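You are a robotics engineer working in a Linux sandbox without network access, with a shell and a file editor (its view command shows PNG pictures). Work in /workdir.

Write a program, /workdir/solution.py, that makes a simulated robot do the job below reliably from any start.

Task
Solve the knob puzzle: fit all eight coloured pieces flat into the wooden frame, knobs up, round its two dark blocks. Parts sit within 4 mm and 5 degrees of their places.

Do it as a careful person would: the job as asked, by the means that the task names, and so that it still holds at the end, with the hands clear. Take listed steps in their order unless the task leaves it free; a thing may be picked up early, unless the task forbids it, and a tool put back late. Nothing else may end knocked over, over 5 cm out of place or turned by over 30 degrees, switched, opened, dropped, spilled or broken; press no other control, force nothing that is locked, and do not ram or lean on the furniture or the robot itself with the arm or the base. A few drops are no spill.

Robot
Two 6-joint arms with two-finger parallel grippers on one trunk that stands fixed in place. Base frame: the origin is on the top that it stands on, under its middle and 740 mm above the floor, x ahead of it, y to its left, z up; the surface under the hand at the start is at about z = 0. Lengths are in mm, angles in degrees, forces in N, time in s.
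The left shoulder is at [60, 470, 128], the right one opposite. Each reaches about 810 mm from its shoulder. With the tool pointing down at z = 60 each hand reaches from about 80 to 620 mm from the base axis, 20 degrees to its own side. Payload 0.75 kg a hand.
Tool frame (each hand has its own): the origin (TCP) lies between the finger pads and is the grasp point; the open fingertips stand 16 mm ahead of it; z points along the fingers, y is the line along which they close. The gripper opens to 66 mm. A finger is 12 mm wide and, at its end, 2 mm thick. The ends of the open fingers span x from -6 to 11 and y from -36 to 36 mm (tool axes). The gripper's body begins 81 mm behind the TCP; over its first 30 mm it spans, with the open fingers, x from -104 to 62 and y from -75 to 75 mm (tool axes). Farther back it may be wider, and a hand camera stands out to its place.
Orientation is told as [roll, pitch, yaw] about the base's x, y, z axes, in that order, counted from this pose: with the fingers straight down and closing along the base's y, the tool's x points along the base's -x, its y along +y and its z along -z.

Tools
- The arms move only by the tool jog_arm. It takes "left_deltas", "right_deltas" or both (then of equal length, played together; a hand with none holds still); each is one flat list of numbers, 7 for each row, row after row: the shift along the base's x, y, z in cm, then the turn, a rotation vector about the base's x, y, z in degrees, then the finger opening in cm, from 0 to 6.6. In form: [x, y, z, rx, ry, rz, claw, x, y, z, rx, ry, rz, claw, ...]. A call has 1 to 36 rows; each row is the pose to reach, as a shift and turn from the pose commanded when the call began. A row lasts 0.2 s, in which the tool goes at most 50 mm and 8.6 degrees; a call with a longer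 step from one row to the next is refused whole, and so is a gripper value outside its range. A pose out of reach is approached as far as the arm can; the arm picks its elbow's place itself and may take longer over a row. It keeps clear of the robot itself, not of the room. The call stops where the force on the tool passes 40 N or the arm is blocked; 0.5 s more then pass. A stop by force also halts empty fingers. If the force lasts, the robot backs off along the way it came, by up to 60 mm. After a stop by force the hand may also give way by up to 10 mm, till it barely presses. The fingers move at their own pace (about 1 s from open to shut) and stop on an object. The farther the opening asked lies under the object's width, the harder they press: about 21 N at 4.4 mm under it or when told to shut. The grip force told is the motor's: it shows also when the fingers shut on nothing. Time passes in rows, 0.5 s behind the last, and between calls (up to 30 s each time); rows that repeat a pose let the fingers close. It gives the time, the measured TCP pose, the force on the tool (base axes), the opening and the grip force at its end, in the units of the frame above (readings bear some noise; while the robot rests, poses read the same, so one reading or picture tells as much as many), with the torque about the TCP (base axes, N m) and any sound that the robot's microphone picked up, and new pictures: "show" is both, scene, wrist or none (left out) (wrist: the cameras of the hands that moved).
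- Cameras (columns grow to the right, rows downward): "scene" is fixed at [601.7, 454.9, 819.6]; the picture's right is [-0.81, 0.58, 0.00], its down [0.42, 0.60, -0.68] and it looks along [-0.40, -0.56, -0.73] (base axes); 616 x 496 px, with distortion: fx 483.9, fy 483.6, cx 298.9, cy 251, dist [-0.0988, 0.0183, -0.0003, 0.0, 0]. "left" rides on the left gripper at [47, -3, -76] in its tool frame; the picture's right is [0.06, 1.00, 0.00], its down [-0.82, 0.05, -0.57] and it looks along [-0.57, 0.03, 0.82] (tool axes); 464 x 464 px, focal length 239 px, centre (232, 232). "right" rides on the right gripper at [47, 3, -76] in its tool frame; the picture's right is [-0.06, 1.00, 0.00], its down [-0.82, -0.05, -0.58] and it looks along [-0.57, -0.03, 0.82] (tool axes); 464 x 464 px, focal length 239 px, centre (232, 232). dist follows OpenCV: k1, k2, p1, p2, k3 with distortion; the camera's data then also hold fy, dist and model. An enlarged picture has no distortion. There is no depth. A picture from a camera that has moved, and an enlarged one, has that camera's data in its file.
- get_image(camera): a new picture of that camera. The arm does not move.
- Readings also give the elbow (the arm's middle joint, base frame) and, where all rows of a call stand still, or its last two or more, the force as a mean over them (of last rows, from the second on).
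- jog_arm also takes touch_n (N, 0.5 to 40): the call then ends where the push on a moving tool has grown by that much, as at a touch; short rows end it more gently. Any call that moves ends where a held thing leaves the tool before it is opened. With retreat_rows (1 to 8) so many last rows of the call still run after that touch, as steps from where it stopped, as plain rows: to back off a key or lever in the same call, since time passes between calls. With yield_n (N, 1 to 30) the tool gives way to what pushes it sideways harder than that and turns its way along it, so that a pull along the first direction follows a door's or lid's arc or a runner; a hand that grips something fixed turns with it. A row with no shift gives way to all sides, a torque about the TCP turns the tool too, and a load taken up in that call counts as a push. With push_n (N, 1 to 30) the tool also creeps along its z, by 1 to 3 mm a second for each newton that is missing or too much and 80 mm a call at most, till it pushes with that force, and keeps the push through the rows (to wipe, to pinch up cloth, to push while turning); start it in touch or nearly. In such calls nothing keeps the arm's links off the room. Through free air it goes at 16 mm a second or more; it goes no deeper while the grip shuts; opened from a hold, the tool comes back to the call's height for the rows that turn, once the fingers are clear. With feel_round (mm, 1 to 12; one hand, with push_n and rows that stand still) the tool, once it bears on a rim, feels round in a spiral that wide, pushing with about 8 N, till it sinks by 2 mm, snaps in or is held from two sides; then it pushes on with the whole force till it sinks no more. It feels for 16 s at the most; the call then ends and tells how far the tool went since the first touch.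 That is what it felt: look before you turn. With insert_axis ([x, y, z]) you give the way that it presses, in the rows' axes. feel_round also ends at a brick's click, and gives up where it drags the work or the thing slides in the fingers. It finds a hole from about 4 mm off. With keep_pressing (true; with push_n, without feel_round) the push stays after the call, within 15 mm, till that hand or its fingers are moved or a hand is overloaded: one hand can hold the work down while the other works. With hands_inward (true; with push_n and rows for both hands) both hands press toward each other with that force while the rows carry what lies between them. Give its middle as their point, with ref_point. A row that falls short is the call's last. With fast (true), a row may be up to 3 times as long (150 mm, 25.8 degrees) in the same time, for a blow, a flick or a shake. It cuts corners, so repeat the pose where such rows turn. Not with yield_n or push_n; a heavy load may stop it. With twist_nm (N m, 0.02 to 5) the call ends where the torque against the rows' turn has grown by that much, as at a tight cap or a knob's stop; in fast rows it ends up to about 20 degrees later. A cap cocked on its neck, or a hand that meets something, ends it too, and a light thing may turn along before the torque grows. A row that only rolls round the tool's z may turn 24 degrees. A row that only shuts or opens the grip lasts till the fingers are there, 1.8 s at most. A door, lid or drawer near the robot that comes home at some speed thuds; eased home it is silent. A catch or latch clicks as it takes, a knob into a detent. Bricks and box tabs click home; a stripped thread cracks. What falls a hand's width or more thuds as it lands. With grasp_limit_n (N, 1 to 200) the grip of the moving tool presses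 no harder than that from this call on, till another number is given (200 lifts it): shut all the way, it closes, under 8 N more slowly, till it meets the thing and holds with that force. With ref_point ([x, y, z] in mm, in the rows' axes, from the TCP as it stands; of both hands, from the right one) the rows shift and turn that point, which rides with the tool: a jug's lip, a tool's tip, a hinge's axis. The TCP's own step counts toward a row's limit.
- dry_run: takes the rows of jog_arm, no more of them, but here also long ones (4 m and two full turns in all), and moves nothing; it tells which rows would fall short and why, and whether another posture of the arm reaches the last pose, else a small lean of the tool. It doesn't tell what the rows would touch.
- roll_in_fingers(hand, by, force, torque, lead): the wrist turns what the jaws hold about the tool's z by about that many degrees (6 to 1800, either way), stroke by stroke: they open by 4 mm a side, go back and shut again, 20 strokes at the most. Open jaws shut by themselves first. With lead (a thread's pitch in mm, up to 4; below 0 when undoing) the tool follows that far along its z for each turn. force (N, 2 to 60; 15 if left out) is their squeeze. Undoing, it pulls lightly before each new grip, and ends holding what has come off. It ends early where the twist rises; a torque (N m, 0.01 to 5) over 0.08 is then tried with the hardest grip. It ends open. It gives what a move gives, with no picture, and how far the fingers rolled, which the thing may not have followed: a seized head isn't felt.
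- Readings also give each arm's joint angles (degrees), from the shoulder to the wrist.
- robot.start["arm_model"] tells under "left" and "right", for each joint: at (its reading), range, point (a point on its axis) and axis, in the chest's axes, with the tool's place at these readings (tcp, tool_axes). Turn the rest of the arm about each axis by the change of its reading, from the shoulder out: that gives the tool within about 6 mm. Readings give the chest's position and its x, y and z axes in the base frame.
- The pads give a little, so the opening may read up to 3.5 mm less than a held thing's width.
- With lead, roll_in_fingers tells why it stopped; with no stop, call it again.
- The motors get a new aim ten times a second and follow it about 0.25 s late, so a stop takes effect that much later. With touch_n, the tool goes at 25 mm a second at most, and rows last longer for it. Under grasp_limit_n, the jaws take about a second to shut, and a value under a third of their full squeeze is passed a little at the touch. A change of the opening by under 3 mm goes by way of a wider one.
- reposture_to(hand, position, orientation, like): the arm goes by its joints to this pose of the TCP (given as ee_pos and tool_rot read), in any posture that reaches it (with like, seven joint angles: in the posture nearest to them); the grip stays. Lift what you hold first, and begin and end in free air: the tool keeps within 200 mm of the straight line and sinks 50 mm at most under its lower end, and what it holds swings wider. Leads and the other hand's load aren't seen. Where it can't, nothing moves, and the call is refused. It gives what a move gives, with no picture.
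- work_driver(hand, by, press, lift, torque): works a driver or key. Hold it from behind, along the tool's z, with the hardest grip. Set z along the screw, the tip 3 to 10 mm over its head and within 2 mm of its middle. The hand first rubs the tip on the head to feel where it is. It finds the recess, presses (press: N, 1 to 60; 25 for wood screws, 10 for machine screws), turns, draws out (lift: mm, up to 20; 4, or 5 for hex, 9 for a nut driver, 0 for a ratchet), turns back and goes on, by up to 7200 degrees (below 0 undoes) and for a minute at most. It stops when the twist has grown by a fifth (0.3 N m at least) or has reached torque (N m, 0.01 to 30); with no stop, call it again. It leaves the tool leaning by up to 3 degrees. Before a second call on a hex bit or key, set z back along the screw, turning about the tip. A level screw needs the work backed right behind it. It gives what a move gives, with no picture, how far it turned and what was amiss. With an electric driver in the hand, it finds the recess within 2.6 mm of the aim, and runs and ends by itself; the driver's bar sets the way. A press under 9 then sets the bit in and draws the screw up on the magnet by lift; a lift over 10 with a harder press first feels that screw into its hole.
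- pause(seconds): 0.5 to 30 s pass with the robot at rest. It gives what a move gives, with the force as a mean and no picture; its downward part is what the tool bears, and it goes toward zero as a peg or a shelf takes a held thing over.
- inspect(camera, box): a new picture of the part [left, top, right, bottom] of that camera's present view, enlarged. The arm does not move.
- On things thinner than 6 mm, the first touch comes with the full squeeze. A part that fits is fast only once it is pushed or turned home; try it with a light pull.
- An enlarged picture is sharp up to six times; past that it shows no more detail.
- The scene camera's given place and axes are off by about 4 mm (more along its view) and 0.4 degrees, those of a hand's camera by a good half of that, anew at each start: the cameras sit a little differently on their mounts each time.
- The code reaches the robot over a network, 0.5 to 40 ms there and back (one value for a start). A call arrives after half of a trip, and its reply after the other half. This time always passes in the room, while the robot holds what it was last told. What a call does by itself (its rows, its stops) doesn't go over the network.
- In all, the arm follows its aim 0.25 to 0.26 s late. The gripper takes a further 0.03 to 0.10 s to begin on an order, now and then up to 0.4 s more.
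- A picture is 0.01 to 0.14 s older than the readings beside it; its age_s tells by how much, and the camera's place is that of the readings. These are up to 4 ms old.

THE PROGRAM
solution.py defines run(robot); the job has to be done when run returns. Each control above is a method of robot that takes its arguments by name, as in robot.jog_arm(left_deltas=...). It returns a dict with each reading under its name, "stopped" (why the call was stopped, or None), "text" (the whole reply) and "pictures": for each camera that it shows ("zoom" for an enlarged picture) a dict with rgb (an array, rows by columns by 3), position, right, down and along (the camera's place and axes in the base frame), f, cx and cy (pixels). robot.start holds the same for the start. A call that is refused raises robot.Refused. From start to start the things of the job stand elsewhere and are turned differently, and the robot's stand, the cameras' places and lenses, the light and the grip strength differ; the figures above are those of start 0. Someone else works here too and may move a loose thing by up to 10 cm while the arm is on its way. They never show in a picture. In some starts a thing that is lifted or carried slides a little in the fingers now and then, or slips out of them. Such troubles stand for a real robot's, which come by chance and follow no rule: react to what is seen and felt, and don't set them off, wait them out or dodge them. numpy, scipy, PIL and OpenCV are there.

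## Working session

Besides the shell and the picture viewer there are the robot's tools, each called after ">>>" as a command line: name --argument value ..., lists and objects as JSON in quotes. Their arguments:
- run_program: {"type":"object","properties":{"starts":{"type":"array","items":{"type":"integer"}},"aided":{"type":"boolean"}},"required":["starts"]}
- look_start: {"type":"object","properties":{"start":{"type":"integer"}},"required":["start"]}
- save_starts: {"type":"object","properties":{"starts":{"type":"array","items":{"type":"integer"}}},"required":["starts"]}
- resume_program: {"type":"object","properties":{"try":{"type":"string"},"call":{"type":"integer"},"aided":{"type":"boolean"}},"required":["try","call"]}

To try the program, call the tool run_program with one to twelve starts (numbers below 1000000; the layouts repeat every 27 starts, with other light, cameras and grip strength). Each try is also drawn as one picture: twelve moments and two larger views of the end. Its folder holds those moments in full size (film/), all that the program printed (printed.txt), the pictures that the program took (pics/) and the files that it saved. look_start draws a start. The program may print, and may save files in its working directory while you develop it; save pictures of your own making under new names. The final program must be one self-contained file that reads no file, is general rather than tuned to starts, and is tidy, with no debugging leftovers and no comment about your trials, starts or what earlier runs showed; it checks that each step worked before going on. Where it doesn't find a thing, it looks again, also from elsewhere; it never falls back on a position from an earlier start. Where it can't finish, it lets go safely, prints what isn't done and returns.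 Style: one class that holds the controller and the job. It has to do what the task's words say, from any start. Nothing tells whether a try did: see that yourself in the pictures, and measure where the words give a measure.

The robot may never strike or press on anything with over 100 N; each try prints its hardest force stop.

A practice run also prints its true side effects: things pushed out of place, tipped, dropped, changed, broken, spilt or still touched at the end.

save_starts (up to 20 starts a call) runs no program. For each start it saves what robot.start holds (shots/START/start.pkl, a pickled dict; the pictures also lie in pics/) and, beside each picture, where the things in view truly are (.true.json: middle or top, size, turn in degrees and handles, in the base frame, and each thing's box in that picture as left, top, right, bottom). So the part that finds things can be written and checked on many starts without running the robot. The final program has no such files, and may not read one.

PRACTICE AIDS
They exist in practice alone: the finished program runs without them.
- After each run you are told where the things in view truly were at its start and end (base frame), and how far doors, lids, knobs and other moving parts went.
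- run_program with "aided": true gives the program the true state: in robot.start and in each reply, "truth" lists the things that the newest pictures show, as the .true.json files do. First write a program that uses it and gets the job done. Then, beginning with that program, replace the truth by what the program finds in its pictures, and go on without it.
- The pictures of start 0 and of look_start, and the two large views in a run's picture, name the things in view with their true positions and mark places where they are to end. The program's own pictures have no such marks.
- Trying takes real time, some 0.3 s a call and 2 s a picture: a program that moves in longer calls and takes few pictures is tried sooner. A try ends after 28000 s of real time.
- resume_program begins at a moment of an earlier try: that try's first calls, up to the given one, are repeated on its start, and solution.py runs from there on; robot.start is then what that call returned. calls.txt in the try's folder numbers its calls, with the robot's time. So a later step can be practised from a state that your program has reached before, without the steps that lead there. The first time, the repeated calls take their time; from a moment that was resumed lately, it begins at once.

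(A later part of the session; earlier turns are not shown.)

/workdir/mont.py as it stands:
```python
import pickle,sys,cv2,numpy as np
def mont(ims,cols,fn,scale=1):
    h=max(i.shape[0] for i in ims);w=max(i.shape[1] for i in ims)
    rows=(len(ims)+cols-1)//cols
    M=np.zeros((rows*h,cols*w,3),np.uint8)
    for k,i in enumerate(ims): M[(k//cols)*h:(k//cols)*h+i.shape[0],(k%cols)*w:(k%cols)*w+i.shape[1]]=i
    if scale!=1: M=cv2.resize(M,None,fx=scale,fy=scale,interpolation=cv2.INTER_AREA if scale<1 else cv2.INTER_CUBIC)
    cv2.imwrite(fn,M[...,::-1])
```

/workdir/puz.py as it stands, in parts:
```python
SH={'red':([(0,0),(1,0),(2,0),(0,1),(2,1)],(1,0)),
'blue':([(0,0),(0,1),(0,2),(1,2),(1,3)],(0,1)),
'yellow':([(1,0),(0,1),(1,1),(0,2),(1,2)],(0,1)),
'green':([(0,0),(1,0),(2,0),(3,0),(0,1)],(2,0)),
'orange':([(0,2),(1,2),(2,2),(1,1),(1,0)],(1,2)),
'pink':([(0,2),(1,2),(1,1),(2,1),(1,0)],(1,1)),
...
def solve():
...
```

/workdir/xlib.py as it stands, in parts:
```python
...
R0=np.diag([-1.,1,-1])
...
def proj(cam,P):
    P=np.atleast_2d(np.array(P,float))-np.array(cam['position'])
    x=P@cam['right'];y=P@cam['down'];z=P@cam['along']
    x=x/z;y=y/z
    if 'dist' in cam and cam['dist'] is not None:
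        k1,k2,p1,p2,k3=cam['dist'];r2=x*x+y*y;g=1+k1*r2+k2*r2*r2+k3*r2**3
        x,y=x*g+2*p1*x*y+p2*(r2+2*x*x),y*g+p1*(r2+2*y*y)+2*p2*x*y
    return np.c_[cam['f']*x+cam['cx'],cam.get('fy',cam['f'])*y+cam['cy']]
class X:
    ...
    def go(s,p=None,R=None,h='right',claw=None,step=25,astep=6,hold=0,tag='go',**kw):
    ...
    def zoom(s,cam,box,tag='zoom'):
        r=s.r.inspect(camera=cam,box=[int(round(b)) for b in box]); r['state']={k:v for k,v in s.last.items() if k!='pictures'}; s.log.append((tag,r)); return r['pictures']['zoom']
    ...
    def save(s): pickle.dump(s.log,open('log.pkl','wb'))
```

```bash
cd /workdir; cat > vis.py <<'E'
import numpy as np, cv2
from scipy.spatial.transform import Rotation as Rot
from puz import SH
G=dict(H=12.,gap=.5,bev=1.5,kr=6.5,ktop=32.,floor=6.,rim=18.,inx=70.6,iny=60.6,rbev=1.5,obev=1.,blk=9.5,btop=18.,bbev=1.5,ox=86.,oy=76.)
TINT={'red':(2.4,9,.45,1.01),'blue':(214,25,.25,1.01),'yellow':(43,7,.6,1.01),'green':(123,35,.22,1.01),'orange':(20,6,.63,1.01),
      'pink':(343,10,.35,1.01),'purple':(276,25,.22,1.01),'wood':(29.5,8,.28,.66)}
def pose(p=(0,0,0),R=np.eye(3)):
    T=np.eye(4);T[:3,:3]=R;T[:3,3]=p;return T
def rv(v): return Rot.from_rotvec(np.array(v,float),degrees=True).as_matrix()
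def logR(R): return Rot.from_matrix(R).as_rotvec(degrees=True)
def flat(x,y,yaw,z=0): return pose((x,y,z),rv((0,0,yaw)))
inv=np.linalg.inv
def app(T,P): return np.asarray(P,float)@T[:3,:3].T+T[:3,3]
def camT(p):
    R=np.array([p['right'],p['down'],p['along']],float).T
    return pose(p['position'],Rot.from_matrix(R).as_matrix())
def pix(p,Q): return Q[:,:2]/Q[:,2:]*[p['f'],p.get('fy',p['f'])]+[p['cx']-.5,p['cy']-.5]
def sides(cells,pitch,gap,step=2.,keep=2.5):
    P=[];N=[]
    cs=set(cells)
    for c in cells:
        for n in [(1,0),(0,1),(-1,0),(0,-1)]:
            if (c[0]+n[0],c[1]+n[1]) in cs: continue
            t=(-n[1],n[0]); ends=[]
            for sg in (-1,1):
                a=(c[0]+sg*t[0],c[1]+sg*t[1])
                straight=a in cs and (a[0]+n[0],a[1]+n[1]) not in cs
                ends.append(sg*(pitch/2-(step/2 if straight else keep)))
            for s in np.arange(ends[0],ends[1]+.01,step):
                P.append(np.array(c)*pitch+np.array(n)*(pitch/2-gap)+s*np.array(t));N.append(n)
    return np.array(P,float),np.array(N,float)
def rect(hx,hy,keep,step=2.5,c=(0,0)):
    P=[];N=[]
    for n in [(1,0),(0,1),(-1,0),(0,-1)]:
        a,b=(hx,hy) if n[0] else (hy,hx)
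        for s in np.linspace(keep-b,b-keep,int(2*(b-keep)/step)+1):
            P.append(np.array(c)+a*np.array(n)+s*np.array([-n[1],n[0]]));N.append(n)
    return np.array(P,float),np.array(N,float)
def piece(name):
    c,k=SH[name]; cells=[(x-k[0],y-k[1]) for x,y in c]; g=G
    boxes=[]
    for x,y in cells:
        for dx,dy in ((1,0),(0,1)):
            if (x+dx,y+dy) in cells: boxes.append([[x*20-10+g['gap'],y*20-10+g['gap'],0],[(x+dx)*20+10-g['gap'],(y+dy)*20+10-g['gap'],g['H']-g['bev']/2]])
    P,N=sides(cells,20,g['gap'])
    return dict(name=name,cells=cells,boxes=np.array(boxes,float),knob=True,edges=[(name,P,N,np.array([[0,0],[0,g['H']-g['bev']],[-g['bev'],g['H']]]))])
def frame():
    g=G; ix,iy,ox,oy=g['inx'],g['iny'],g['ox'],g['oy']; h=g['rim']-g['rbev']/2
    boxes=[[[-ox,-oy,0],[-ix,oy,h]],[[ix,-oy,0],[ox,oy,h]],[[-ox,-oy,0],[ox,-iy,h]],[[-ox,iy,0],[ox,oy,h]]]
    E=[('wood',*rect(ox,oy,9),np.array([[0,0],[0,g['rim']-g['obev']],[-g['obev'],g['rim']]]))]
    P,N=rect(ix,iy,4); E.append(('rim',P,-N,np.array([[0,g['rim']-g['rbev']],[-g['rbev'],g['rim']]])))
    for cx,cy in ((1,1),(4,2)):
        c=np.array([cx*20-60,cy*20-50.]); b=g['blk']
        boxes.append([[*(c-b),g['floor']],[*(c+b),g['btop']-g['bbev']/2]])
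        E.append(('block',*rect(b,b,2.5,2,c),np.array([[0,g['floor']],[0,g['btop']-g['bbev']],[-g['bbev'],g['btop']]])))
    return dict(name='frame',boxes=np.array(boxes,float),knob=False,edges=E)
def hits(m,o,d,far):
    """rays o+t d, 0<t<far"""
    d=np.where(abs(d)<1e-9,1e-9,d)
    t=(m['boxes'][None]-o)/d[:,None,None,:]
    a=t.min(2).max(2);b=t.max(2).min(2)
    h=((a<b)&(a<far)&(b>0)).any(1)
    if m['knob']:
        tz=np.sort((np.array([G['H'],G['ktop']])-o[2])/d[:,2:],axis=1)
        tc=np.clip(-(d[:,:2]@o[:2])/(d[:,:2]**2).sum(1),tz[:,0],tz[:,1])
        h|=(np.linalg.norm(o[:2]+tc[:,None]*d[:,:2],axis=1)<G['kr']+1)&(tc<far)&(tc>0)
    return h
def soft(x): return np.clip(x+.5,0,1)
def member(kind,c):
    """c: table-normalised rgb (...,3)"""
    hsv=cv2.cvtColor(np.ascontiguousarray(c*.25,np.float32),cv2.COLOR_RGB2HSV)
    h,s,v=hsv[...,0],hsv[...,1],hsv[...,2]*4
    if kind=='white': return soft((.25-s)/.08)*soft((c[...,0]/(c[...,2]+.01)-1.075)/.05)*soft((v-.55)/.2)*soft((c[...,0]/(c[...,1]+.01)-1.0)/.04)
    if kind=='block': return soft((.0-np.log(v+.05))/1.0)
    if kind=='rim': return soft(np.log(v+.05)/1.5)
    h0,dh,s0,s1=TINT[kind]
    m=soft((dh-abs((h-h0+180)%360-180))/(.6*dh))*soft((s-s0)/.14)*soft((v-.17)/.1)
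    return m*soft((s1-s)/.14) if s1<1 else m
def finger_free(pic,uv,opening):
    x=(uv[:,0]+.5-pic['cx'])/pic['f'];y=(uv[:,1]+.5-pic['cy'])/pic['f']
    sg=1 if pic.get('hand','right')=='right' else -1
    x,y=x-sg*.058*(y+.21),y+sg*.058*x+.215
    w=opening/2/97.5
    return (y<(abs(x)-w)*.28-.025)|(abs(x)<w-.03)&(y<.9)
def samples(pic,T,parts,others=(),opening=None):
    """T: camera<-common"""
    out=[]
    for m,Tm in parts:
        o=inv(T@Tm)[:3,3]
        for kind,P,N,prof in m['edges']:
            dn=((o[:2]-P)*N).sum(1)
            k=((prof[:,0]-dn[:,None])/(o[2]-prof[:,1])).argmax(1)
            X=np.c_[P+N*prof[k,:1],prof[k,1]]; N3=np.c_[N,np.zeros(len(N))]
            ok=~hits(m,o,X+N3*1.2-o,1.0 if kind=='rim' else 9)
            if m['knob']: ok&=~hits(dict(m,boxes=m['boxes'][:0]),o,X-N3*1.2-o,1)
            Xc=app(Tm,X);Nc=N3@Tm[:3,:3].T
            for m2,T2 in [(a,T@b) for a,b in parts if a is not m]+list(others):
                A=inv(T2)@T
                for sg in (-1.2,.3): ok&=~hits(m2,inv(T2)[:3,3],app(A,Xc+Nc*sg)-inv(T2)[:3,3],.995)
            Q=app(T,Xc); ok&=Q[:,2]>20
            uv=pix(pic,Q); tg=pix(pic,app(T,Xc+np.cross(Tm[:3,2],Nc)))-uv
            nn=np.c_[-tg[:,1],tg[:,0]]/np.linalg.norm(tg,axis=1)[:,None]
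            sc=((pix(pic,app(T,Xc+Nc))-uv)*nn).sum(1); nn*=np.sign(sc)[:,None]
            Hh,W=pic['rgb'].shape[:2]
            ok&=(uv>5).all(1)&(uv<[W-6,Hh-6]).all(1)
            if opening is not None: ok&=finger_free(pic,uv,opening)
            if ok.any(): out.append((kind,Xc[ok],uv[ok],nn[ok],abs(sc[ok]),k[ok]))
    return out
def measure(img,kind,uv,nn,L):
    s=np.arange(-L-4,L+4.01,.5); tt=np.c_[-nn[:,1],nn[:,0]]
    c=0
    for k in (-1.5,0,1.5):
        g=(uv+k*tt)[:,None]+s[None,:,None]*nn[:,None]
        c=c+cv2.remap(img,g[...,0].astype(np.float32),g[...,1].astype(np.float32),cv2.INTER_LINEAR,borderMode=cv2.BORDER_REPLICATE)/3
    m=member(kind,c)
    ker=np.array([1,1,1,1,1,.5,0,-.5,-1,-1,-1,-1,-1])/5.5
    sc=cv2.filter2D(m,-1,ker[None].astype(np.float32),borderType=cv2.BORDER_REPLICATE)
    if kind=='rim': sc=sc*member('wood',np.roll(c,5,1))*5
    if kind=='block': sc=sc*member('wood',np.roll(c,-6,1))*2.5
    w=sc*np.exp(-.5*(s/(1.2*L))**2); w[:,:8]=w[:,-8:]=-1
    i=w.argmax(1); r=np.arange(len(i)); good=sc[r,i]>.35
    for _ in range(2):
        win=c[r[:,None],i[:,None]+np.arange(-5,6)]
        d=win[:,0]-win[:,-1]
        al=((win-win[:,-1:])*d[:,None]).sum(2)/((d*d).sum(1)[:,None]+1e-6)
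        e=s[i]-2.5+.5*(al.sum(1)-.5)
        i=np.clip(i+np.clip(np.round((e-s[i])*2),-2,2).astype(int),5,len(s)-6)
    return e,good&(abs(e-s[i])<1.5)
def fit(pic,T,parts,sig=(20,20,20,5,5,5),others=(),opening=None,reach=(6,4,2.5,1.5,1,1),dbg=None):
    img=pic['lin']; T0=T.copy(); W0=np.diag(1/np.array(sig,float)**2)
    for L in reach:
        S=samples(pic,T,parts,others,opening)
        if not S: return T,dict(q=0,n=0)
        X=np.vstack([s[1] for s in S]);uv=np.vstack([s[2] for s in S]);nn=np.vstack([s[3] for s in S]);sc=np.concatenate([s[4] for s in S])
        M=[measure(img,s[0],s[2],s[3],max(2,round(L*np.median(s[4])))) for s in S]
        e=np.concatenate([m[0] for m in M]);good=np.concatenate([m[1] for m in M]); tgt=uv+e[:,None]*nn
        unit=np.median(sc)
        for it in range(5):
            Q=app(T,X); r=((tgt-pix(pic,Q))*nn).sum(1)
            g=np.c_[nn,-(nn*Q[:,:2]).sum(1)/Q[:,2]]*pic['f']/Q[:,2:]@T[:3,:3]
            J=np.c_[g,np.cross(X,g)*np.pi/180]
            c=max(.6,.2*unit,L*unit*.5**(it+1))
            w=good/(1+(r/c)**2)**2/(max(1.2,.5*unit))**2
            D=inv(T0)@T; x=np.r_[D[:3,3],logR(D[:3,:3])]
            A=J.T@(J*w[:,None])+W0
            dx=np.linalg.solve(A,J.T@(w*r)-W0@x)
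            T=T@pose(dx[:3],rv(dx[3:]))
    inl=good&(abs(r)<max(1,.4*unit))
    info=dict(q=inl.mean(),n=int(inl.sum()),rms=float(np.sqrt((r[inl]**2).mean())/unit) if inl.any() else 9,sd=np.sqrt(np.diag(inv(A))),
              r=r,sc=sc,inl=inl,good=good,kind=np.concatenate([[s[0]]*len(s[1]) for s in S]),k=np.concatenate([s[5] for s in S]),uv=uv,nn=nn,X=X,J=J,w=w)
    return T,info
def draw(pic,infos,k=2):
    im=cv2.resize(pic['rgb'],None,fx=k,fy=k,interpolation=cv2.INTER_CUBIC)
    for f in infos:
        if 'uv' not in f: continue
        for (u,v),i,g in zip(f['uv'],f['inl'],f['good']):
            cv2.circle(im,(int((u+.5)*k*16-8),int((v+.5)*k*16-8)),20,(0,255,0) if i else (255,0,255) if g else (0,255,255),-1,cv2.LINE_AA,4)
    return im
def topdown(pic,Tw,z,centre,half,res,opening):
    g=np.arange(-half,half+.01,res);X,Y=np.meshgrid(g+centre[0],g+centre[1])
    Q=app(inv(Tw),np.c_[X.ravel(),Y.ravel(),np.full(X.size,z)]); uv=pix(pic,np.c_[Q[:,:2],np.maximum(Q[:,2],1)])
    Hh,W=pic['rgb'].shape[:2]; ok=(Q[:,2]>20)&(uv>0).all(1)&(uv<[W-1,Hh-1]).all(1)
    if opening is not None: ok&=finger_free(pic,uv,opening)
    uv=uv.astype(np.float32).reshape(*X.shape,2)
    return cv2.remap(pic['lin'],uv[...,0],uv[...,1],cv2.INTER_LINEAR),ok.reshape(X.shape)
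def shift_search(pic,Tw,name,xyyaw,opening,rad=30):
    """translation only"""
    res=1.5; big=110 if name=='frame' else 60
    c,ok=topdown(pic,Tw,18 if name=='frame' else 12,xyyaw[:2],big+rad,res,opening)
    g=np.arange(-big,big+.01,res);X,Y=np.meshgrid(g,g); P=np.stack([X,Y],-1)@rv((0,0,xyyaw[2]))[:2,:2]
    if name=='frame':
        t=(abs(P[...,0])<86)&(abs(P[...,1])<76)
        for cx,cy in ((-40,-30),(20,-10)): t&=~((abs(P[...,0]-cx)<10)&(abs(P[...,1]-cy)<10))
        m=member('wood',c)*soft((c[...,0]-.7)/.2)
    else:
        t=np.zeros(X.shape,bool)
        for cx,cy in piece(name)['cells']: t|=(abs(P[...,0]-cx*20)<10)&(abs(P[...,1]-cy*20)<10)
        m=member(name,c)
    s=cv2.matchTemplate(((2*m-1)*ok).astype(np.float32),t.astype(np.float32),cv2.TM_CCORR)
    j,i=np.unravel_index(s.argmax(),s.shape)
    return xyyaw[0]+i*res-rad,xyyaw[1]+j*res-rad,xyyaw[2]
def table_colour(p):
    im=p['rgb'].astype(float); g=np.array([[x,y,0] for x in range(120,620,15) for y in range(-560,100,15)])
    Q=app(inv(camT(p)),g); uv=pix(p,Q); ok=(Q[:,2]>0)&(uv>0).all(1)&(uv<[im.shape[1]-1,im.shape[0]-1]).all(1)
    px=im[uv[ok,1].astype(int),uv[ok,0].astype(int)]; px=px[(px.min(1)>55)&(px.min(1)>0.65*px.max(1))]
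    return np.median(px,0)
def knob_of(t):
    name=t['name'].split()[0]
    if name=='wooden': return (*t['centre'][:2],t['yaw'])
    c,k=SH[name]; c=np.array(c); off=(np.array(k)-(c.max(0)+c.min(0))/2)*20
    return (*(np.array(t['centre'][:2])+rv((0,0,t['yaw']))[:2,:2]@off),t['yaw'])
E
cat > t1.py <<'E'
from vis import *
from mont import *
import vis
L=pickle.load(open('runs/006_start1/log.pkl','rb'))
T={t['name'].split()[0]:t for t in L[0][1]['truth'] if 'puzzle' in t['name']}
tb=table_colour(L[0][1]['pictures']['right']); ims=[]
for tag,r in L:
    if tag=='f' or tag.startswith('h_'):
        p=r['pictures']['zoom']; p['lin']=(p['rgb']/tb).astype(np.float32)
        name='frame' if tag=='f' else tag[2:]; t=knob_of(T['wooden' if tag=='f' else name])
        Tw=camT(p); g=shift_search(p,Tw,name,t,66)
        m=frame() if name=='frame' else piece(name)
        Tc,f=fit(p,inv(Tw)@flat(*g),[(m,np.eye(4))],opening=66)
        Tt=flat(*t)@inv(Tc)
        print(tag,np.round(Tt[:3,3]-Tw[:3,3],1),np.round(logR(Tt[:3,:3]@Tw[:3,:3].T),2),round(f['q'],2),f['n'],round(f['rms'],3),np.round(f['sd'],2))
        ims.append(draw(p,[f],1))
mont(ims,4,'pics/a.png')
E
python3 t1.py
```

```text
h_orange [  8.5 -10.2   2.3] [3.36 3.67 0.08] 0.92 92 0.096 [0.16 0.21 0.82 1.38 1.15 0.22]
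h_orange [-0.2 -0.9  0.6] [ 0.18  0.04 -0.22] 1.0 104 0.075 [0.22 0.08 0.43 0.68 1.91 0.26]
h_green [-0.9 -4.1  0.2] [ 1.16 -0.14 -0.  ] 1.0 102 0.074 [0.14 0.42 0.45 2.51 0.96 0.17]
h_blue [1.9 4.4 0.8] [-0.71  0.92  0.01] 1.0 99 0.091 [0.24 0.13 0.43 0.94 1.48 0.23]
h_yellow [ 0.3 -1.9  0.3] [ 0.64  0.4  -0.09] 0.9 73 0.065 [0.26 0.15 0.54 2.11 1.66 0.26]
h_purple [-1.1  1.3 -0.6] [ 0.99 -0.84 -0.26] 1.0 104 0.089 [0.09 0.11 0.37 1.46 0.85 0.21]
f [ 2.5 -2.1  1.1] [-0.25  0.65  0.75] 0.97 420 0.211 [0.08 0.06 0.15 0.28 0.24 0.06]
f [1.1 0.3 1. ] [-0.39  0.31  0.16] 1.0 454 0.209 [0.06 0.07 0.15 0.26 0.23 0.06]
f [2.8 0.1 1.7] [-0.5   0.61  0.67] 1.0 419 0.203 [0.07 0.07 0.16 0.35 0.28 0.07]
f [ 2.6 -0.8  2.2] [-0.16  0.74  0.84] 0.95 336 0.21 [0.11 0.07 0.13 0.25 0.18 0.09]
f [ 2.1 -0.7  1.4] [-0.3   0.46 -0.09] 0.97 317 0.19 [0.09 0.1  0.11 0.21 0.21 0.09]
```

View /workdir/pics/a.png

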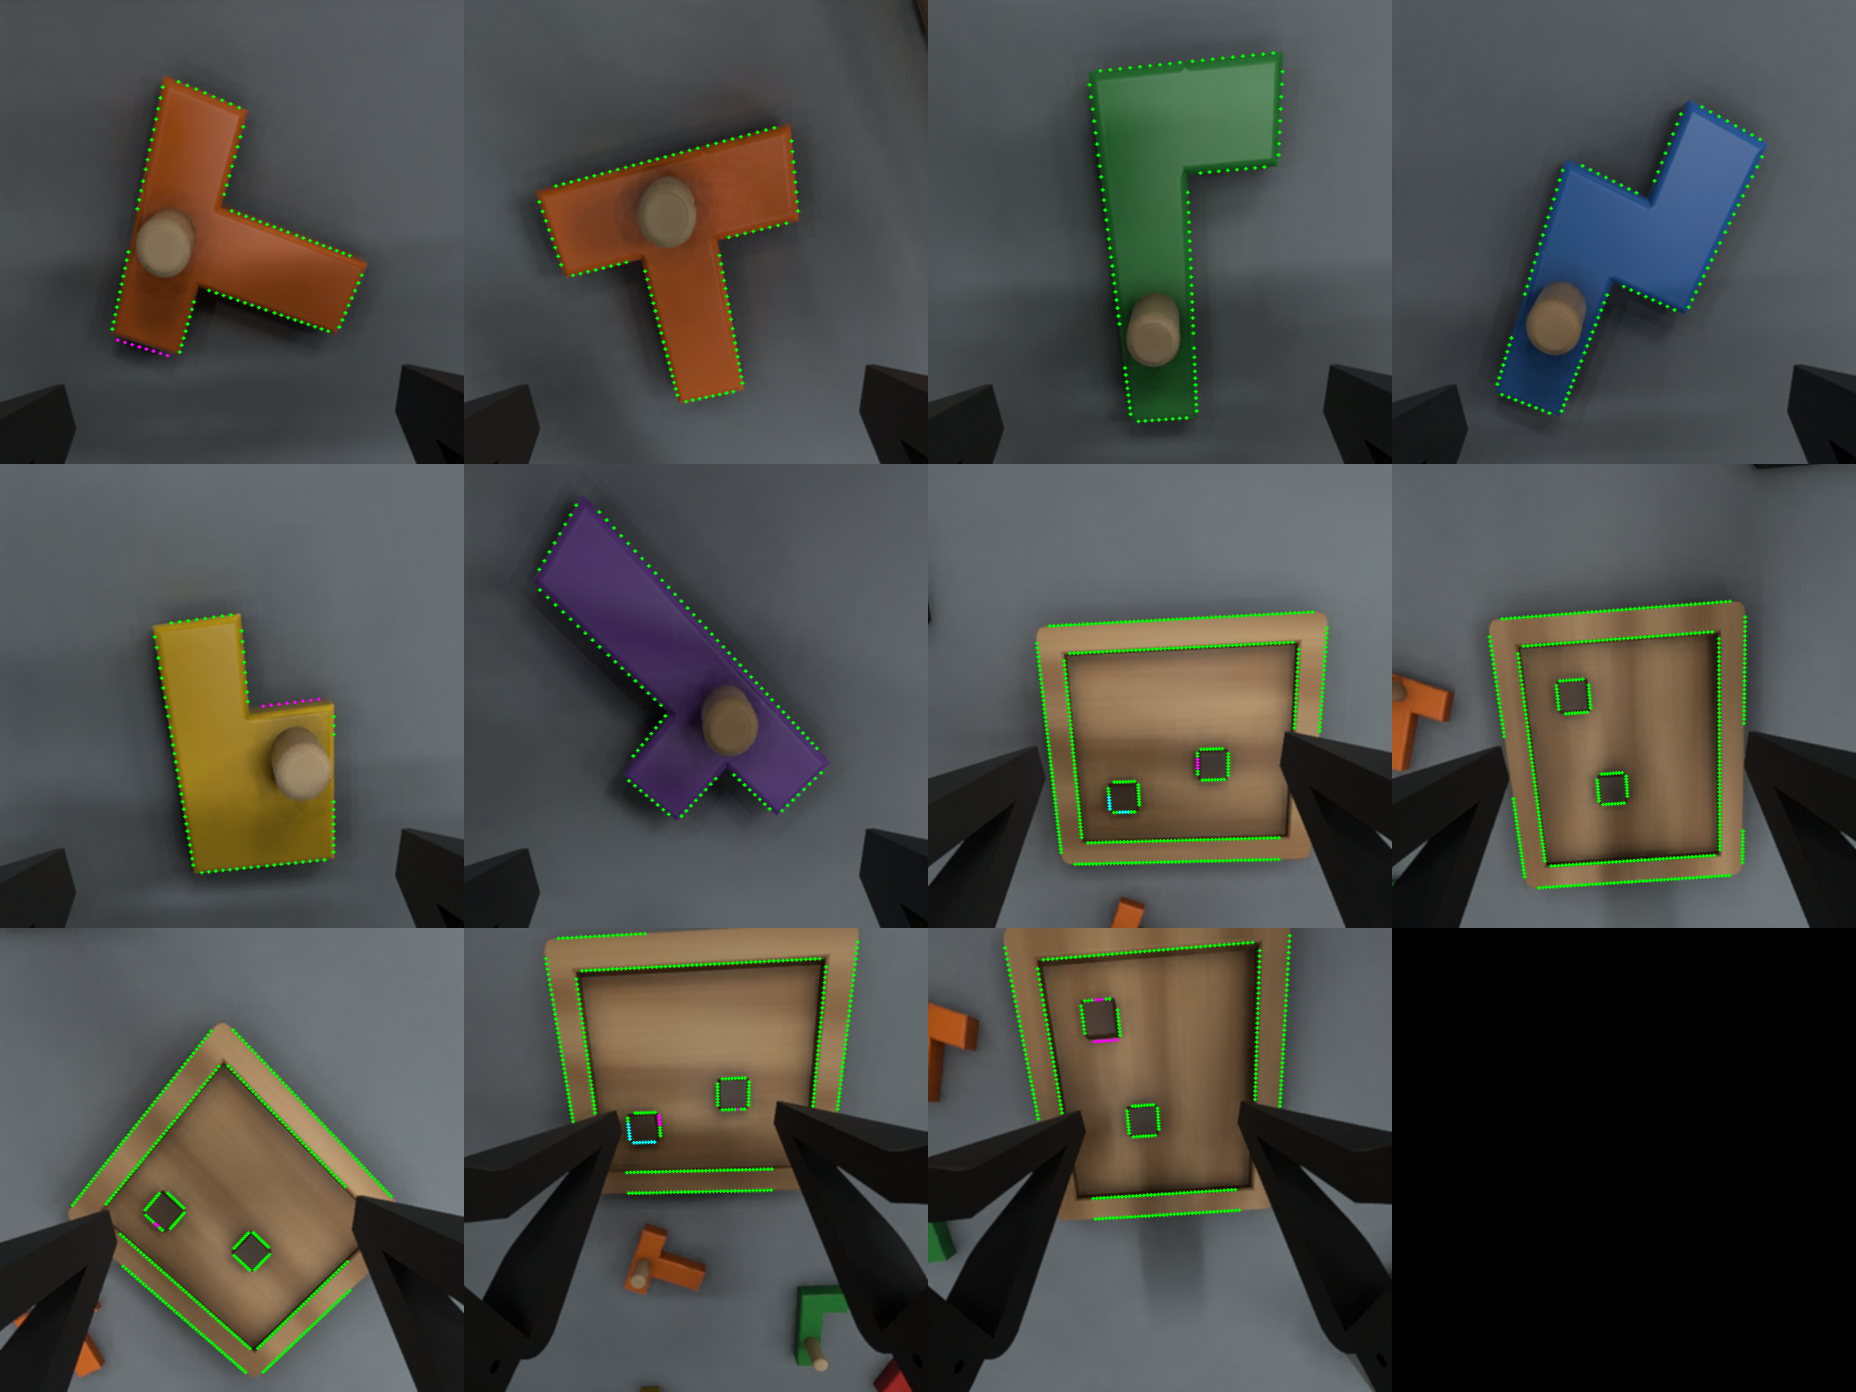

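```bash
cd /workdir; cat > solution.py <<'E'
import sys; sys.path.insert(0,'/workdir')
from xlib import *
def run(robot):
    x=X(robot)
    T={t['name'].split()[0]:t for t in robot.start['truth'] if 'puzzle' in t['name']}
    x.go([330,330,260],R0,h='left',tag='park')
    c=np.array(T['wooden']['centre'])
    az=np.degrees(np.arctan2(c[1]+470,c[0]-60))
    def shot(cen,size,tag,h='right'):
        p,R=x.pose(h); cam=dict(position=p+R@[47,3,-76],right=R@[-.06,1,0],down=R@[-.82,-.05,-.58],along=R@[-.57,-.03,.82],f=238.9,cx=232,cy=232)
        u,v=proj(cam,cen)[0]; w=np.clip(size/np.linalg.norm(cam['position']-cen)*239*1.2,40,232)
        u,v=np.clip([u,v],w,464-w)
        x.zoom(h,[u-w,v-w,u+w,v+w],tag=tag)
    for yaw,z,b,tilt in [(0,170,0,20),(60,90,50,0),(120,90,50,0),(165,90,50,0),(0,90,50,0),(-60,90,50,0),(-120,90,50,0),(-165,90,50,0),(-90,60,30,0),(0,60,30,0),(0,70,-120,0),(0,120,20,-10)]:
        Y=rv([0,0,az+yaw])
        if np.hypot(*((c+Y@[b,0,0])[:2]-[60,-470]))<200: continue
        x.go(np.array([*(c[:2]),z])+Y@[b,0,0],Y@rv([0,tilt,0])@R0)
        shot(c,130,'f')
    k=0
    for n,t in T.items():
        if n=='wooden': continue
        c=np.array(t['centre']); r=np.hypot(c[0]-60,c[1]+470)
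        if not 330<r<600: continue
        az=np.degrees(np.arctan2(c[1]+470,c[0]-60)); Y=rv([0,0,az])
        for b in (-90,-20):
            x.go(np.array([*c[:2],75])+Y@[b,0,0],Y@R0); shot(c,55,'h_'+n)
    x.save()
E
```

```text
(no output)
```

>>> run_program --starts '[2,4,18]' --aided true

```text
start 2: the program ran to its end; ended at 56 s after 47 calls; force stops 0; side effects: none; picture: runs/008_start2/film.png
truly, at the start (base frame, mm): wooden puzzle frame middle [346.0, -352.0, 9.0], turned 102.0 degrees; red puzzle piece middle [192.0, -328.0, 16.0], turned 140.0 degrees; blue puzzle piece middle [493.0, -186.0, 16.0], turned -24.0 degrees; yellow puzzle piece middle [585.0, -407.0, 16.0], turned -108.0 degrees; green puzzle piece middle [143.0, 0.0, 16.0], turned 67.0 degrees; orange puzzle piece middle [413.0, -84.0, 16.0], turned 119.0 degrees; pink puzzle piece middle [244.0, -184.0, 16.0], turned -12.0 degrees; purple puzzle piece middle [184.0, -581.0, 16.0], turned -65.0 degrees; white puzzle piece middle [290.0, -11.0, 16.0], turned -117.0 degrees; purple stepper driver middle [415.0, 549.0, 12.0], turned -180.0 degrees; black relay middle [335.0, 580.0, 18.0], turned -96.0 degrees; control board leaflet middle [614.0, 390.0, 133.0], turned -90.0 degrees; purple stepper driver middle [415.0, 607.0, 12.0], turned 95.0 degrees; black relay middle [335.0, 655.0, 18.0], turned 2.0 degrees; purple stepper driver middle [415.0, 665.0, 12.0], turned -86.0 degrees; blue processor module middle [263.0, 615.0, 10.0], turned -2.0 degrees
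truly, at the end (base frame, mm): wooden puzzle frame middle [392.0, -353.0, 9.0], turned 102.0 degrees; red puzzle piece middle [192.0, -328.0, 16.0], turned 140.0 degrees; blue puzzle piece middle [493.0, -186.0, 16.0], turned -24.0 degrees; yellow puzzle piece middle [585.0, -407.0, 16.0], turned -108.0 degrees; green puzzle piece middle [143.0, 0.0, 16.0], turned 67.0 degrees; orange puzzle piece middle [413.0, -84.0, 16.0], turned 119.0 degrees; pink puzzle piece middle [244.0, -184.0, 16.0], turned -12.0 degrees; purple puzzle piece middle [184.0, -581.0, 16.0], turned -65.0 degrees; white puzzle piece middle [290.0, -11.0, 16.0], turned -117.0 degrees; brown capacitor middle [361.0, 111.0, 29.0], turned -90.0 degrees; green terminal block middle [413.0, 113.0, 20.0], turned -90.0 degrees; yellow fuse middle [361.0, 147.0, 19.0], turned -90.0 degrees; pink parts holder middle [385.0, 155.0, 8.0], turned -90.0 degrees; blue fuse middle [361.0, 175.0, 19.0], turned -90.0 degrees; green terminal block middle [413.0, 155.0, 20.0], turned -90.0 degrees; red fuse middle [361.0, 203.0, 19.0], turned -90.0 degrees

start 4: the program ran to its end; ended at 56 s after 45 calls; force stops 0; side effects: none; picture: runs/008_start4/film.png
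truly, at the start (base frame, mm): wooden puzzle frame middle [325.0, -179.0, 9.0], turned 92.0 degrees; red puzzle piece middle [350.0, 118.0, 16.0], turned 84.0 degrees; blue puzzle piece middle [386.0, -350.0, 16.0], turned 176.0 degrees; yellow puzzle piece middle [325.0, -25.0, 16.0], turned -55.0 degrees; green puzzle piece middle [184.0, -276.0, 16.0], turned 65.0 degrees; orange puzzle piece middle [515.0, -293.0, 16.0], turned 161.0 degrees; pink puzzle piece middle [505.0, -81.0, 16.0], turned -30.0 degrees; purple puzzle piece middle [318.0, -380.0, 16.0], turned -173.0 degrees; white puzzle piece middle [111.0, 41.0, 16.0], turned 138.0 degrees; control board leaflet middle [614.0, 490.0, 133.0], turned -90.0 degrees; red fuse middle [361.0, 303.0, 19.0], turned -90.0 degrees; green terminal block middle [413.0, 297.0, 20.0], turned -90.0 degrees; purple stepper driver middle [415.0, 649.0, 12.0], turned -180.0 degrees; blue fuse middle [361.0, 275.0, 19.0], turned -90.0 degrees; green terminal block middle [413.0, 255.0, 20.0], turned -90.0 degrees; black relay middle [335.0, 680.0, 18.0], turned -96.0 degrees
truly, at the end (base frame, mm): wooden puzzle frame middle [325.0, -179.0, 9.0], turned 92.0 degrees; red puzzle piece middle [350.0, 118.0, 16.0], turned 84.0 degrees; blue puzzle piece middle [386.0, -350.0, 16.0], turned 176.0 degrees; yellow puzzle piece middle [325.0, -25.0, 16.0], turned -55.0 degrees; green puzzle piece middle [184.0, -276.0, 16.0], turned 65.0 degrees; orange puzzle piece middle [515.0, -293.0, 16.0], turned 161.0 degrees; purple puzzle piece middle [318.0, -380.0, 16.0], turned -173.0 degrees; white puzzle piece middle [111.0, 41.0, 16.0], turned 138.0 degrees; red fuse middle [361.0, 303.0, 19.0], turned -90.0 degrees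; blue fuse middle [361.0, 275.0, 19.0], turned -90.0 degrees; yellow fuse middle [361.0, 247.0, 19.0], turned -90.0 degrees; green terminal block middle [413.0, 297.0, 20.0], turned -90.0 degrees; brown capacitor middle [361.0, 211.0, 29.0], turned -90.0 degrees; green terminal block middle [413.0, 255.0, 20.0], turned -90.0 degrees; pink parts holder middle [385.0, 255.0, 8.0], turned -90.0 degrees; green terminal block middle [413.0, 213.0, 20.0], turned -90.0 degrees

start 18: the program ran to its end; ended at 58 s after 45 calls; force stops 0; side effects: none; picture: runs/008_start18/film.png
truly, at the start (base frame, mm): wooden puzzle frame middle [367.0, -206.0, 9.0], turned -164.0 degrees; red puzzle piece middle [148.0, 98.0, 16.0], turned -71.0 degrees; blue puzzle piece middle [400.0, -402.0, 16.0], turned -26.0 degrees; yellow puzzle piece middle [149.0, -244.0, 16.0], turned 83.0 degrees; green puzzle piece middle [224.0, -107.0, 16.0], turned -84.0 degrees; orange puzzle piece middle [260.0, -489.0, 16.0], turned -41.0 degrees; pink puzzle piece middle [143.0, -98.0, 16.0], turned -31.0 degrees; purple puzzle piece middle [221.0, -360.0, 16.0], turned -59.0 degrees; white puzzle piece middle [333.0, 33.0, 16.0], turned -163.0 degrees; control board leaflet middle [514.0, 490.0, 133.0], turned -90.0 degrees; green terminal block middle [313.0, 297.0, 20.0], turned -90.0 degrees; purple stepper driver middle [315.0, 649.0, 12.0], turned -180.0 degrees; red fuse middle [261.0, 303.0, 19.0], turned -90.0 degrees; green terminal block middle [313.0, 255.0, 20.0], turned -90.0 degrees; blue fuse middle [261.0, 275.0, 19.0], turned -90.0 degrees; pink parts holder middle [285.0, 255.0, 8.0], turned -90.0 degrees
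truly, at the end (base frame, mm): wooden puzzle frame middle [367.0, -206.0, 9.0], turned -164.0 degrees; red puzzle piece middle [148.0, 98.0, 16.0], turned -71.0 degrees; blue puzzle piece middle [400.0, -402.0, 16.0], turned -26.0 degrees; yellow puzzle piece middle [149.0, -244.0, 16.0], turned 83.0 degrees; orange puzzle piece middle [260.0, -489.0, 16.0], turned -41.0 degrees; purple puzzle piece middle [221.0, -360.0, 16.0], turned -59.0 degrees; white puzzle piece middle [333.0, 33.0, 16.0], turned -163.0 degrees; green terminal block middle [313.0, 213.0, 20.0], turned -90.0 degrees; brown capacitor middle [261.0, 211.0, 29.0], turned -90.0 degrees; green terminal block middle [313.0, 297.0, 20.0], turned -90.0 degrees; yellow fuse middle [261.0, 247.0, 19.0], turned -90.0 degrees; green terminal block middle [313.0, 255.0, 20.0], turned -90.0 degrees; red fuse middle [261.0, 303.0, 19.0], turned -90.0 degrees; pink parts holder middle [285.0, 255.0, 8.0], turned -90.0 degrees; blue fuse middle [261.0, 275.0, 19.0], turned -90.0 degrees; control board leaflet middle [514.0, 490.0, 133.0], turned -90.0 degrees
```

```bash
cd /workdir; cat > t2.py <<'E'
from vis import *
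from mont import *
import vis,glob,sys
from xlib import toolR
data=[]
for run in ['006_start1','008_start2','008_start4','008_start18']:
  L=pickle.load(open(f'runs/{run}/log.pkl','rb')); print(run)
  T={t['name'].split()[0]:t for t in L[0][1]['truth'] if 'puzzle' in t['name']}
  tb=table_colour(L[0][1]['pictures']['right']); ims=[]
  for tag,r in L:
    T.update({t['name'].split()[0]:t for t in r.get('truth',[]) if 'puzzle' in t['name']})
    if tag=='f' or tag.startswith('h_'):
        p=r['pictures']['zoom']; p['lin']=(p['rgb']/tb).astype(np.float32)
        name='frame' if tag=='f' else tag[2:]; t=knob_of(T['wooden' if tag=='f' else name])
        Tw=camT(p); g=shift_search(p,Tw,name,t,66)
        m=frame() if name=='frame' else piece(name)
        Tc,f=fit(p,inv(Tw)@flat(*g),[(m,np.eye(4))],opening=66,sig=(20,20,20,2,2,5))
        Tt=flat(*t)@inv(Tc); st=r['state']; tcp=np.array(st['right_ee_pos'])
        E=Tt@inv(Tw); w=logR(E[:3,:3]); A=rv((0,0,-st['right_joint angles'][0]))
        if f['n']>30:
            if len(sys.argv)>1: print(tag,np.round(st['right_joint angles'])[[0,1,3,4,5,6]],'dTCP(r,t,z)',np.round(A@(app(E,tcp)-tcp),1),'rot',np.round(A@w,1),round(f['q'],2),f['n'],round(f['rms'],2))
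            data.append((name,p,Tc,f))
        ims.append(draw(p,[f],1))
  mont(ims,6,f'pics/{run}.png',.6)
# geometry regression
cols={};rows=[];rhs=[]
for name,p,Tc,f in data:
    if f['q']<.7: continue
    ok=f['good']&(abs(f['r'])<f['sc']*.8); J=f['J'][ok]; r=f['r'][ok]; sc=f['sc'][ok]
    B=np.zeros((ok.sum(),24))
    for i,(kd,k) in enumerate(zip(f['kind'][ok],f['k'][ok])):
        kd=kd if kd in('wood','rim','block') else 'piece'
        B[i,cols.setdefault((kd,'off',int(k==0 and kd!='rim')),len(cols))]=sc[i]
        if not (kd=='wood' and k==1) and not (kd=='piece' and k==0): B[i,cols.setdefault((kd,'z',int(k)),len(cols))]=J[i,2]
    Js=np.vstack([J,np.diag([0,0,0,.3,.3,0])]); Pm=np.eye(len(Js))-Js@np.linalg.pinv(Js)
    rows.append(Pm@np.vstack([B,np.zeros((6,24))]));rhs.append(Pm@np.r_[r,np.zeros(6)])
A=np.vstack(rows);b=np.concatenate(rhs);N=A.T@A+np.eye(24)*.5;x=np.linalg.solve(N,A.T@b);sd=np.sqrt(np.diag(inv(N)))*2
for k,i in sorted(cols.items()): print(k,round(x[i],2),'+-',round(sd[i],2))
print(b.std(),(b-A@x).std())
E
python3 t2.py 1
```

```text
006_start1
h_orange [ 37.  10. 109.  -0.  62.  37.] dTCP(r,t,z) [-1.9 -0.9  1.7] rot [-0.1 -0.3  0.2] 0.82 81 0.09
h_orange [ 40.  10. 109.   0.  62. -20.] dTCP(r,t,z) [-0.6 -0.4  0.7] rot [ 0.1 -0.1 -0.2] 1.0 104 0.07
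h_green [44. 34. 71. -1. 75. 44.] dTCP(r,t,z) [-1.7 -0.9  0.3] rot [ 0.3 -0.3 -0. ] 1.0 103 0.08
h_blue [  3.  11. 108.  -0.  61.   3.] dTCP(r,t,z) [0.6 3.2 0.2] rot [-0.4  0.7  0. ] 1.0 98 0.09
h_yellow [24. 36. 68. -0. 76. 23.] dTCP(r,t,z) [-0.8 -0.6  0.1] rot [ 0.3  0.  -0.1] 0.9 73 0.07
h_purple [ -8. -21. 143.   0.  58. -28.] dTCP(r,t,z) [-0.1  3.   0.2] rot [ 0.6 -0.6 -0.3] 1.0 104 0.08
f [ 53.  -5. 110.  15.  88.  50.] dTCP(r,t,z) [-0.9 -2.6  0.9] rot [0.3 0.6 0.7] 0.97 420 0.21
f [ 68.   1. 103.  -6.  96. -21.] dTCP(r,t,z) [-0.  -0.7  0.8] rot [0.1 0.5 0.2] 1.0 454 0.21
f [ 60.   1. 103.   5.  96.  14.] dTCP(r,t,z) [ 0.4 -1.7  1.5] rot [0.3 0.7 0.7] 0.99 418 0.2
f [ 49.   4. 116.  15.  74.  43.] dTCP(r,t,z) [ 0.4 -1.6  2. ] rot [0.4 0.6 0.8] 0.95 337 0.21
f [ 70.  11. 108.  -6.  81. -18.] dTCP(r,t,z) [-0.6 -1.7  1.3] rot [ 0.3  0.4 -0.1] 0.97 317 0.19
008_start2
f [22.  4. 99.  0. 97.  0.] dTCP(r,t,z) [ 1.  -3.4 -0.3] rot [-2.2 -0.3  3.4] 0.96 391 0.24
f [ 29.   3. 115.   1.  64. -53.] dTCP(r,t,z) [ 1.9 -3.8 -0.8] rot [-2.5 -0.3  4.2] 0.92 253 0.14
f [  30.   -6.  124.    1.   63. -112.] dTCP(r,t,z) [ 3.5 -4.6 -0.9] rot [-2.3 -0.2  4.2] 0.98 278 0.21
f [  26.  -10.  129.   -0.   63. -161.] dTCP(r,t,z) [ 4.  -4.  -0.9] rot [-2.3 -0.   4.3] 1.0 251 0.2
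f [ 23.   5. 111.   0.  64.  -1.] dTCP(r,t,z) [ 1.8 -1.9 -1.1] rot [-2.8 -0.2  4.2] 0.89 254 0.17
f [ 16.   2. 115.  -0.  63.  53.] dTCP(r,t,z) [ 1.6 -1.3 -0.5] rot [-2.6 -0.2  4.3] 0.96 280 0.21
f [ 14.  -6. 125.  -1.  62. 111.] dTCP(r,t,z) [ 3.2 -2.5 -0.9] rot [-2.3  0.1  4.4] 0.95 249 0.19
f [ 20. -10. 129.  -1.  63. 162.] dTCP(r,t,z) [ 4.2 -2.8 -0.5] rot [-2.6  0.1  4.4] 0.94 269 0.2
f [ 18.   0. 124.  -1.  56.  86.] dTCP(r,t,z) [ 3.6 -1.8 -0.9] rot [-2.5 -0.1  4.8] 0.96 185 0.2
f [ 22.   5. 118.   0.  58.  -0.] dTCP(r,t,z) [ 1.1 -1.7 -0.8] rot [-2.5 -0.4  4.3] 0.8 248 0.17
f [ 22.  -7. 121.   0.  57.  -0.] dTCP(r,t,z) [ 2.2 -1.6 -1. ] rot [-3.  -0.1  3.9] 0.85 354 0.21
h_blue [33. 18. 96.  0. 66.  0.] dTCP(r,t,z) [ 0.9 -1.8 -0.8] rot [-2.3 -0.2  4.5] 0.99 89 0.06
h_blue [33. 31. 76.  0. 74.  0.] dTCP(r,t,z) [ 0.9 -2.4 -2.4] rot [-1.1 -0.6  4.1] 0.99 93 0.11
h_yellow [ 7. 22. 92.  0. 68. -0.] dTCP(r,t,z) [-2.7 -5.5  4.3] rot [-1.6  0.9  4.8] 0.83 57 0.05
h_yellow [ 7. 34. 71.  0. 76. -0.] dTCP(r,t,z) [ 0.1 -2.   0.8] rot [-1.8  0.8  4.1] 1.0 76 0.09
h_green [ 80.  11. 106.   0.  63.  -1.] dTCP(r,t,z) [ 1.5 -2.6 -0.3] rot [-2.7 -0.1  4.2] 1.0 90 0.11
h_green [80. 24. 87.  0. 70. -1.] dTCP(r,t,z) [ 0.6 -4.1 -3. ] rot [-1.1 -1.4  3.8] 0.98 97 0.11
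h_orange [48. 19. 95.  0. 67. -0.] dTCP(r,t,z) [ 0.7 -3.8 -0.5] rot [-1.8 -0.4  5. ] 0.79 71 0.11
h_orange [48. 32. 73.  0. 75. -0.] dTCP(r,t,z) [ 1.4 -0.7 -1.4] rot [-3.  -0.2  3.7] 1.0 99 0.08
h_pink [ 57. -12. 134.   0.  58.  -0.] dTCP(r,t,z) [ 2.1 -4.2 -0.2] rot [-2.4  0.1  5.2] 0.98 82 0.07
h_pink [ 57.  -0. 121.   0.  59.   0.] dTCP(r,t,z) [ 1.3 -2.6 -1.5] rot [-2.5 -0.3  4.9] 0.99 93 0.08
h_white [63. 18. 97.  0. 66.  0.] dTCP(r,t,z) [-0.  -2.8 -4. ] rot [-2.2 -1.8  4.5] 0.8 70 0.11
h_white [63. 30. 77.  0. 73.  0.] dTCP(r,t,z) [ 1.3 -2.6 -2.3] rot [-1.8 -0.7  4.1] 0.75 67 0.15
008_start4
f [ 47.  21.  76.   0. 104.   0.] dTCP(r,t,z) [-2.6 -1.8  3.3] rot [-0.5 -0.  -2.2] 0.99 412 0.22
f [ 53.  18.  95.   1.  69. -55.] dTCP(r,t,z) [ 1.  -2.1  3.2] rot [ 0.1  0.2 -2.5] 0.97 241 0.14
f [  54.   10.  106.    1.   66. -114.] dTCP(r,t,z) [2.3 0.7 2.7] rot [ 0.3 -0.2 -2.4] 1.0 257 0.22
f [  50.    5.  112.   -0.   65. -162.] dTCP(r,t,z) [1.7 3.4 3. ] rot [ 0.4 -0.2 -2.7] 0.95 255 0.2
f [48. 20. 90.  0. 71. -1.] dTCP(r,t,z) [-2.6 -2.   2.9] rot [ 0.1  0.2 -2.2] 0.95 304 0.24
f [42. 17. 96. -0. 68. 54.] dTCP(r,t,z) [-3.9  0.4  2.6] rot [ 0.2  0.3 -2.2] 0.93 271 0.22
f [ 42.   9. 107.  -1.  66. 114.] dTCP(r,t,z) [-3.   2.6  2.5] rot [ 0.7  0.1 -2.1] 0.96 254 0.2
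f [ 46.   5. 112.  -1.  65. 163.] dTCP(r,t,z) [0.1 3.2 2.8] rot [ 0.8 -0.2 -2.4] 0.93 263 0.21
f [ 44.  14. 106.  -1.  61.  87.] dTCP(r,t,z) [-4.1  2.2  2.6] rot [ 0.4 -0.  -2.3] 0.93 261 0.24
f [47. 19. 98.  0. 64. -0.] dTCP(r,t,z) [-2.5 -1.5  2.7] rot [-0.1  0.1 -2.6] 0.88 252 0.25
f [ 47.  -7. 130.   0.  57.  -0.] dTCP(r,t,z) [-1.3 -0.5  4.8] rot [ 0.3  0.6 -2.5] 0.8 257 0.31
f [ 47.   7. 104.   0.  60.  -0.] dTCP(r,t,z) [-3.9 -2.   2. ] rot [ 0.5  0.3 -2.3] 0.91 333 0.16
h_blue [ 20. -10. 133.   1.  58.  -0.] dTCP(r,t,z) [-1.7 -2.1  2.6] rot [ 0.2  0.1 -2. ] 0.99 85 0.11
h_blue [ 20.   1. 120.   1.  59.  -1.] dTCP(r,t,z) [-4.7 -2.2  1.1] rot [-0.3 -0.5 -2. ] 1.0 91 0.07
h_yellow [59. 18. 96.  1. 67. -0.] dTCP(r,t,z) [-5.3 -3.3  3.5] rot [ 0.  -0.  -2.3] 0.79 54 0.07
h_yellow [59. 31. 75.  1. 74. -0.] dTCP(r,t,z) [-2.7 -1.4  4.2] rot [ 0.   0.6 -2.1] 1.0 76 0.08
h_orange [ 21.  14. 103.   1.  64.  -0.] dTCP(r,t,z) [-3.4 -1.8  2.8] rot [-0.   0.3 -2.2] 1.0 88 0.05
h_orange [21. 25. 85.  0. 70. -0.] dTCP(r,t,z) [-4.9 -4.1  2.3] rot [ 0.4  0.2 -2.1] 0.8 79 0.07
h_pink [41. 32. 73.  0. 75. -0.] dTCP(r,t,z) [-3.6 -2.1  2.7] rot [ 0.3  0.2 -1.9] 0.95 80 0.11
h_pink [41. 51. 39.  0. 90. -0.] dTCP(r,t,z) [-5.1 -0.9  1.4] rot [-0.  -0.4 -2. ] 0.99 93 0.08
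h_white [84. 19. 96.  1. 66. -1.] dTCP(r,t,z) [-3.2 -3.9  8. ] rot [ 1.1  0.9 -1.3] 0.91 70 0.1
h_white [84. 30. 77.  1. 73. -1.] dTCP(r,t,z) [-2.4 -0.9  4.7] rot [ 0.1  0.3 -1.8] 0.99 83 0.12
008_start18
f [ 40.  23.  72.   1. 106.   0.] dTCP(r,t,z) [-2.   3.1  0. ] rot [-0.9 -0.6 -5.4] 0.98 437 0.2
f [ 46.  20.  91.   0.  71. -54.] dTCP(r,t,z) [-0.5  2.9  1.1] rot [ 0.6 -0.8 -6. ] 0.94 261 0.19
f [  47.   11.  104.    0.   67. -113.] dTCP(r,t,z) [1.6 3.2 1.1] rot [ 0.7 -1.3 -6.1] 0.93 274 0.18
f [  43.    7.  110.   -0.   65. -163.] dTCP(r,t,z) [2.6 4.3 0.6] rot [ 0.8 -1.2 -6. ] 0.97 236 0.13
f [41. 22. 87.  0. 72. -1.] dTCP(r,t,z) [-1.2  3.7  0.7] rot [ 0.9 -0.6 -5.7] 0.91 262 0.18
f [36. 20. 92. -0. 70. 54.] dTCP(r,t,z) [-0.6  5.5  0.5] rot [ 0.8 -0.6 -5.8] 0.97 283 0.21
f [ 35.  11. 104.  -1.  66. 114.] dTCP(r,t,z) [1.2 5.  0.3] rot [ 0.9 -0.7 -5.8] 0.97 245 0.19
f [ 39.   7. 110.  -0.  66. 163.] dTCP(r,t,z) [2.1 4.5 0.4] rot [ 0.9 -1.2 -5.7] 1.0 276 0.18
f [ 37.  16. 102.  -1.  62.  87.] dTCP(r,t,z) [-0.2  5.7  0.3] rot [ 0.8 -1.  -6. ] 0.96 244 0.19
f [40. 21. 95.  0. 65.  0.] dTCP(r,t,z) [-1.3  4.2  0.5] rot [ 0.8 -0.8 -6. ] 0.91 242 0.17
f [ 40.  -5. 128.   0.  58.  -0.] dTCP(r,t,z) [-0.4  4.5  0.9] rot [ 0.6 -0.7 -6. ] 0.8 264 0.24
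f [ 40.   9. 101.   0.  61.  -1.] dTCP(r,t,z) [-1.9  4.2  0.7] rot [ 1.8 -0.8 -5.8] 0.95 317 0.19
h_red [81. 29. 80.  0. 72. -0.] dTCP(r,t,z) [1.9 4.4 3.7] rot [ 1.1 -1.2 -5.7] 1.0 91 0.08
h_red [81. 45. 51.  0. 85. -0.] dTCP(r,t,z) [1.7 5.3 4.4] rot [ 1.1 -0.8 -5.1] 1.0 97 0.12
h_blue [ 12. -11. 133.   0.  58.   0.] dTCP(r,t,z) [-1.4  2.9 -0.5] rot [ 0.4 -0.8 -6.1] 0.99 82 0.07
h_blue [ 12.   1. 120.   0.  59.  -0.] dTCP(r,t,z) [-2.7  3.3 -0.7] rot [-0.1 -1.2 -6. ] 0.99 87 0.07
h_green [ 65.  -2. 124.   0.  59.  -1.] dTCP(r,t,z) [0.9 4.  1.9] rot [ 1.1 -1.  -5.5] 1.0 85 0.08
h_green [ 65.  10. 109.   0.  62.  -0.] dTCP(r,t,z) [0.7 5.6 2.2] rot [ 0.6 -1.  -5.6] 0.99 94 0.08
h_pink [ 77.  -4. 127.   0.  58.  -1.] dTCP(r,t,z) [3.4 5.9 2.2] rot [ 1.  -1.2 -6.5] 0.96 80 0.12
h_pink [ 77.   7. 112.   0.  61.  -1.] dTCP(r,t,z) [1.6 5.4 2.1] rot [ 1.1 -1.4 -6.4] 0.98 92 0.09
h_white [61. 28. 80.  0. 72. -1.] dTCP(r,t,z) [-3.   5.6  3.7] rot [ 1.3 -1.2 -6.4] 0.75 67 0.12
h_white [61. 44. 52.  0. 84. -1.] dTCP(r,t,z) [-0.3  5.1  1.8] rot [ 1.  -1.1 -6.4] 0.76 68 0.11
(np.str_('block'), 'off', 0) 0.13 +- 0.06
(np.str_('block'), 'off', 1) 0.24 +- 0.08
(np.str_('block'), 'z', 0) 3.31 +- 0.78
(np.str_('block'), 'z', 1) -0.78 +- 0.33
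(np.str_('block'), 'z', 2) -1.2 +- 0.41
('piece', 'off', 0) 0.12 +- 0.04
('piece', 'off', 1) -0.12 +- 0.07
('piece', 'z', 1) -0.06 +- 0.18
('piece', 'z', 2) 0.02 +- 0.17
(np.str_('rim'), 'off', 0) -0.08 +- 0.14
(np.str_('rim'), 'z', 0) -1.37 +- 0.16
(np.str_('wood'), 'off', 0) -0.51 +- 0.18
(np.str_('wood'), 'off', 1) -0.49 +- 0.33
(np.str_('wood'), 'z', 0) -1.17 +- 1.05
(np.str_('wood'), 'z', 2) -0.69 +- 0.2
0.3367306028010695 0.26368647785357835
```

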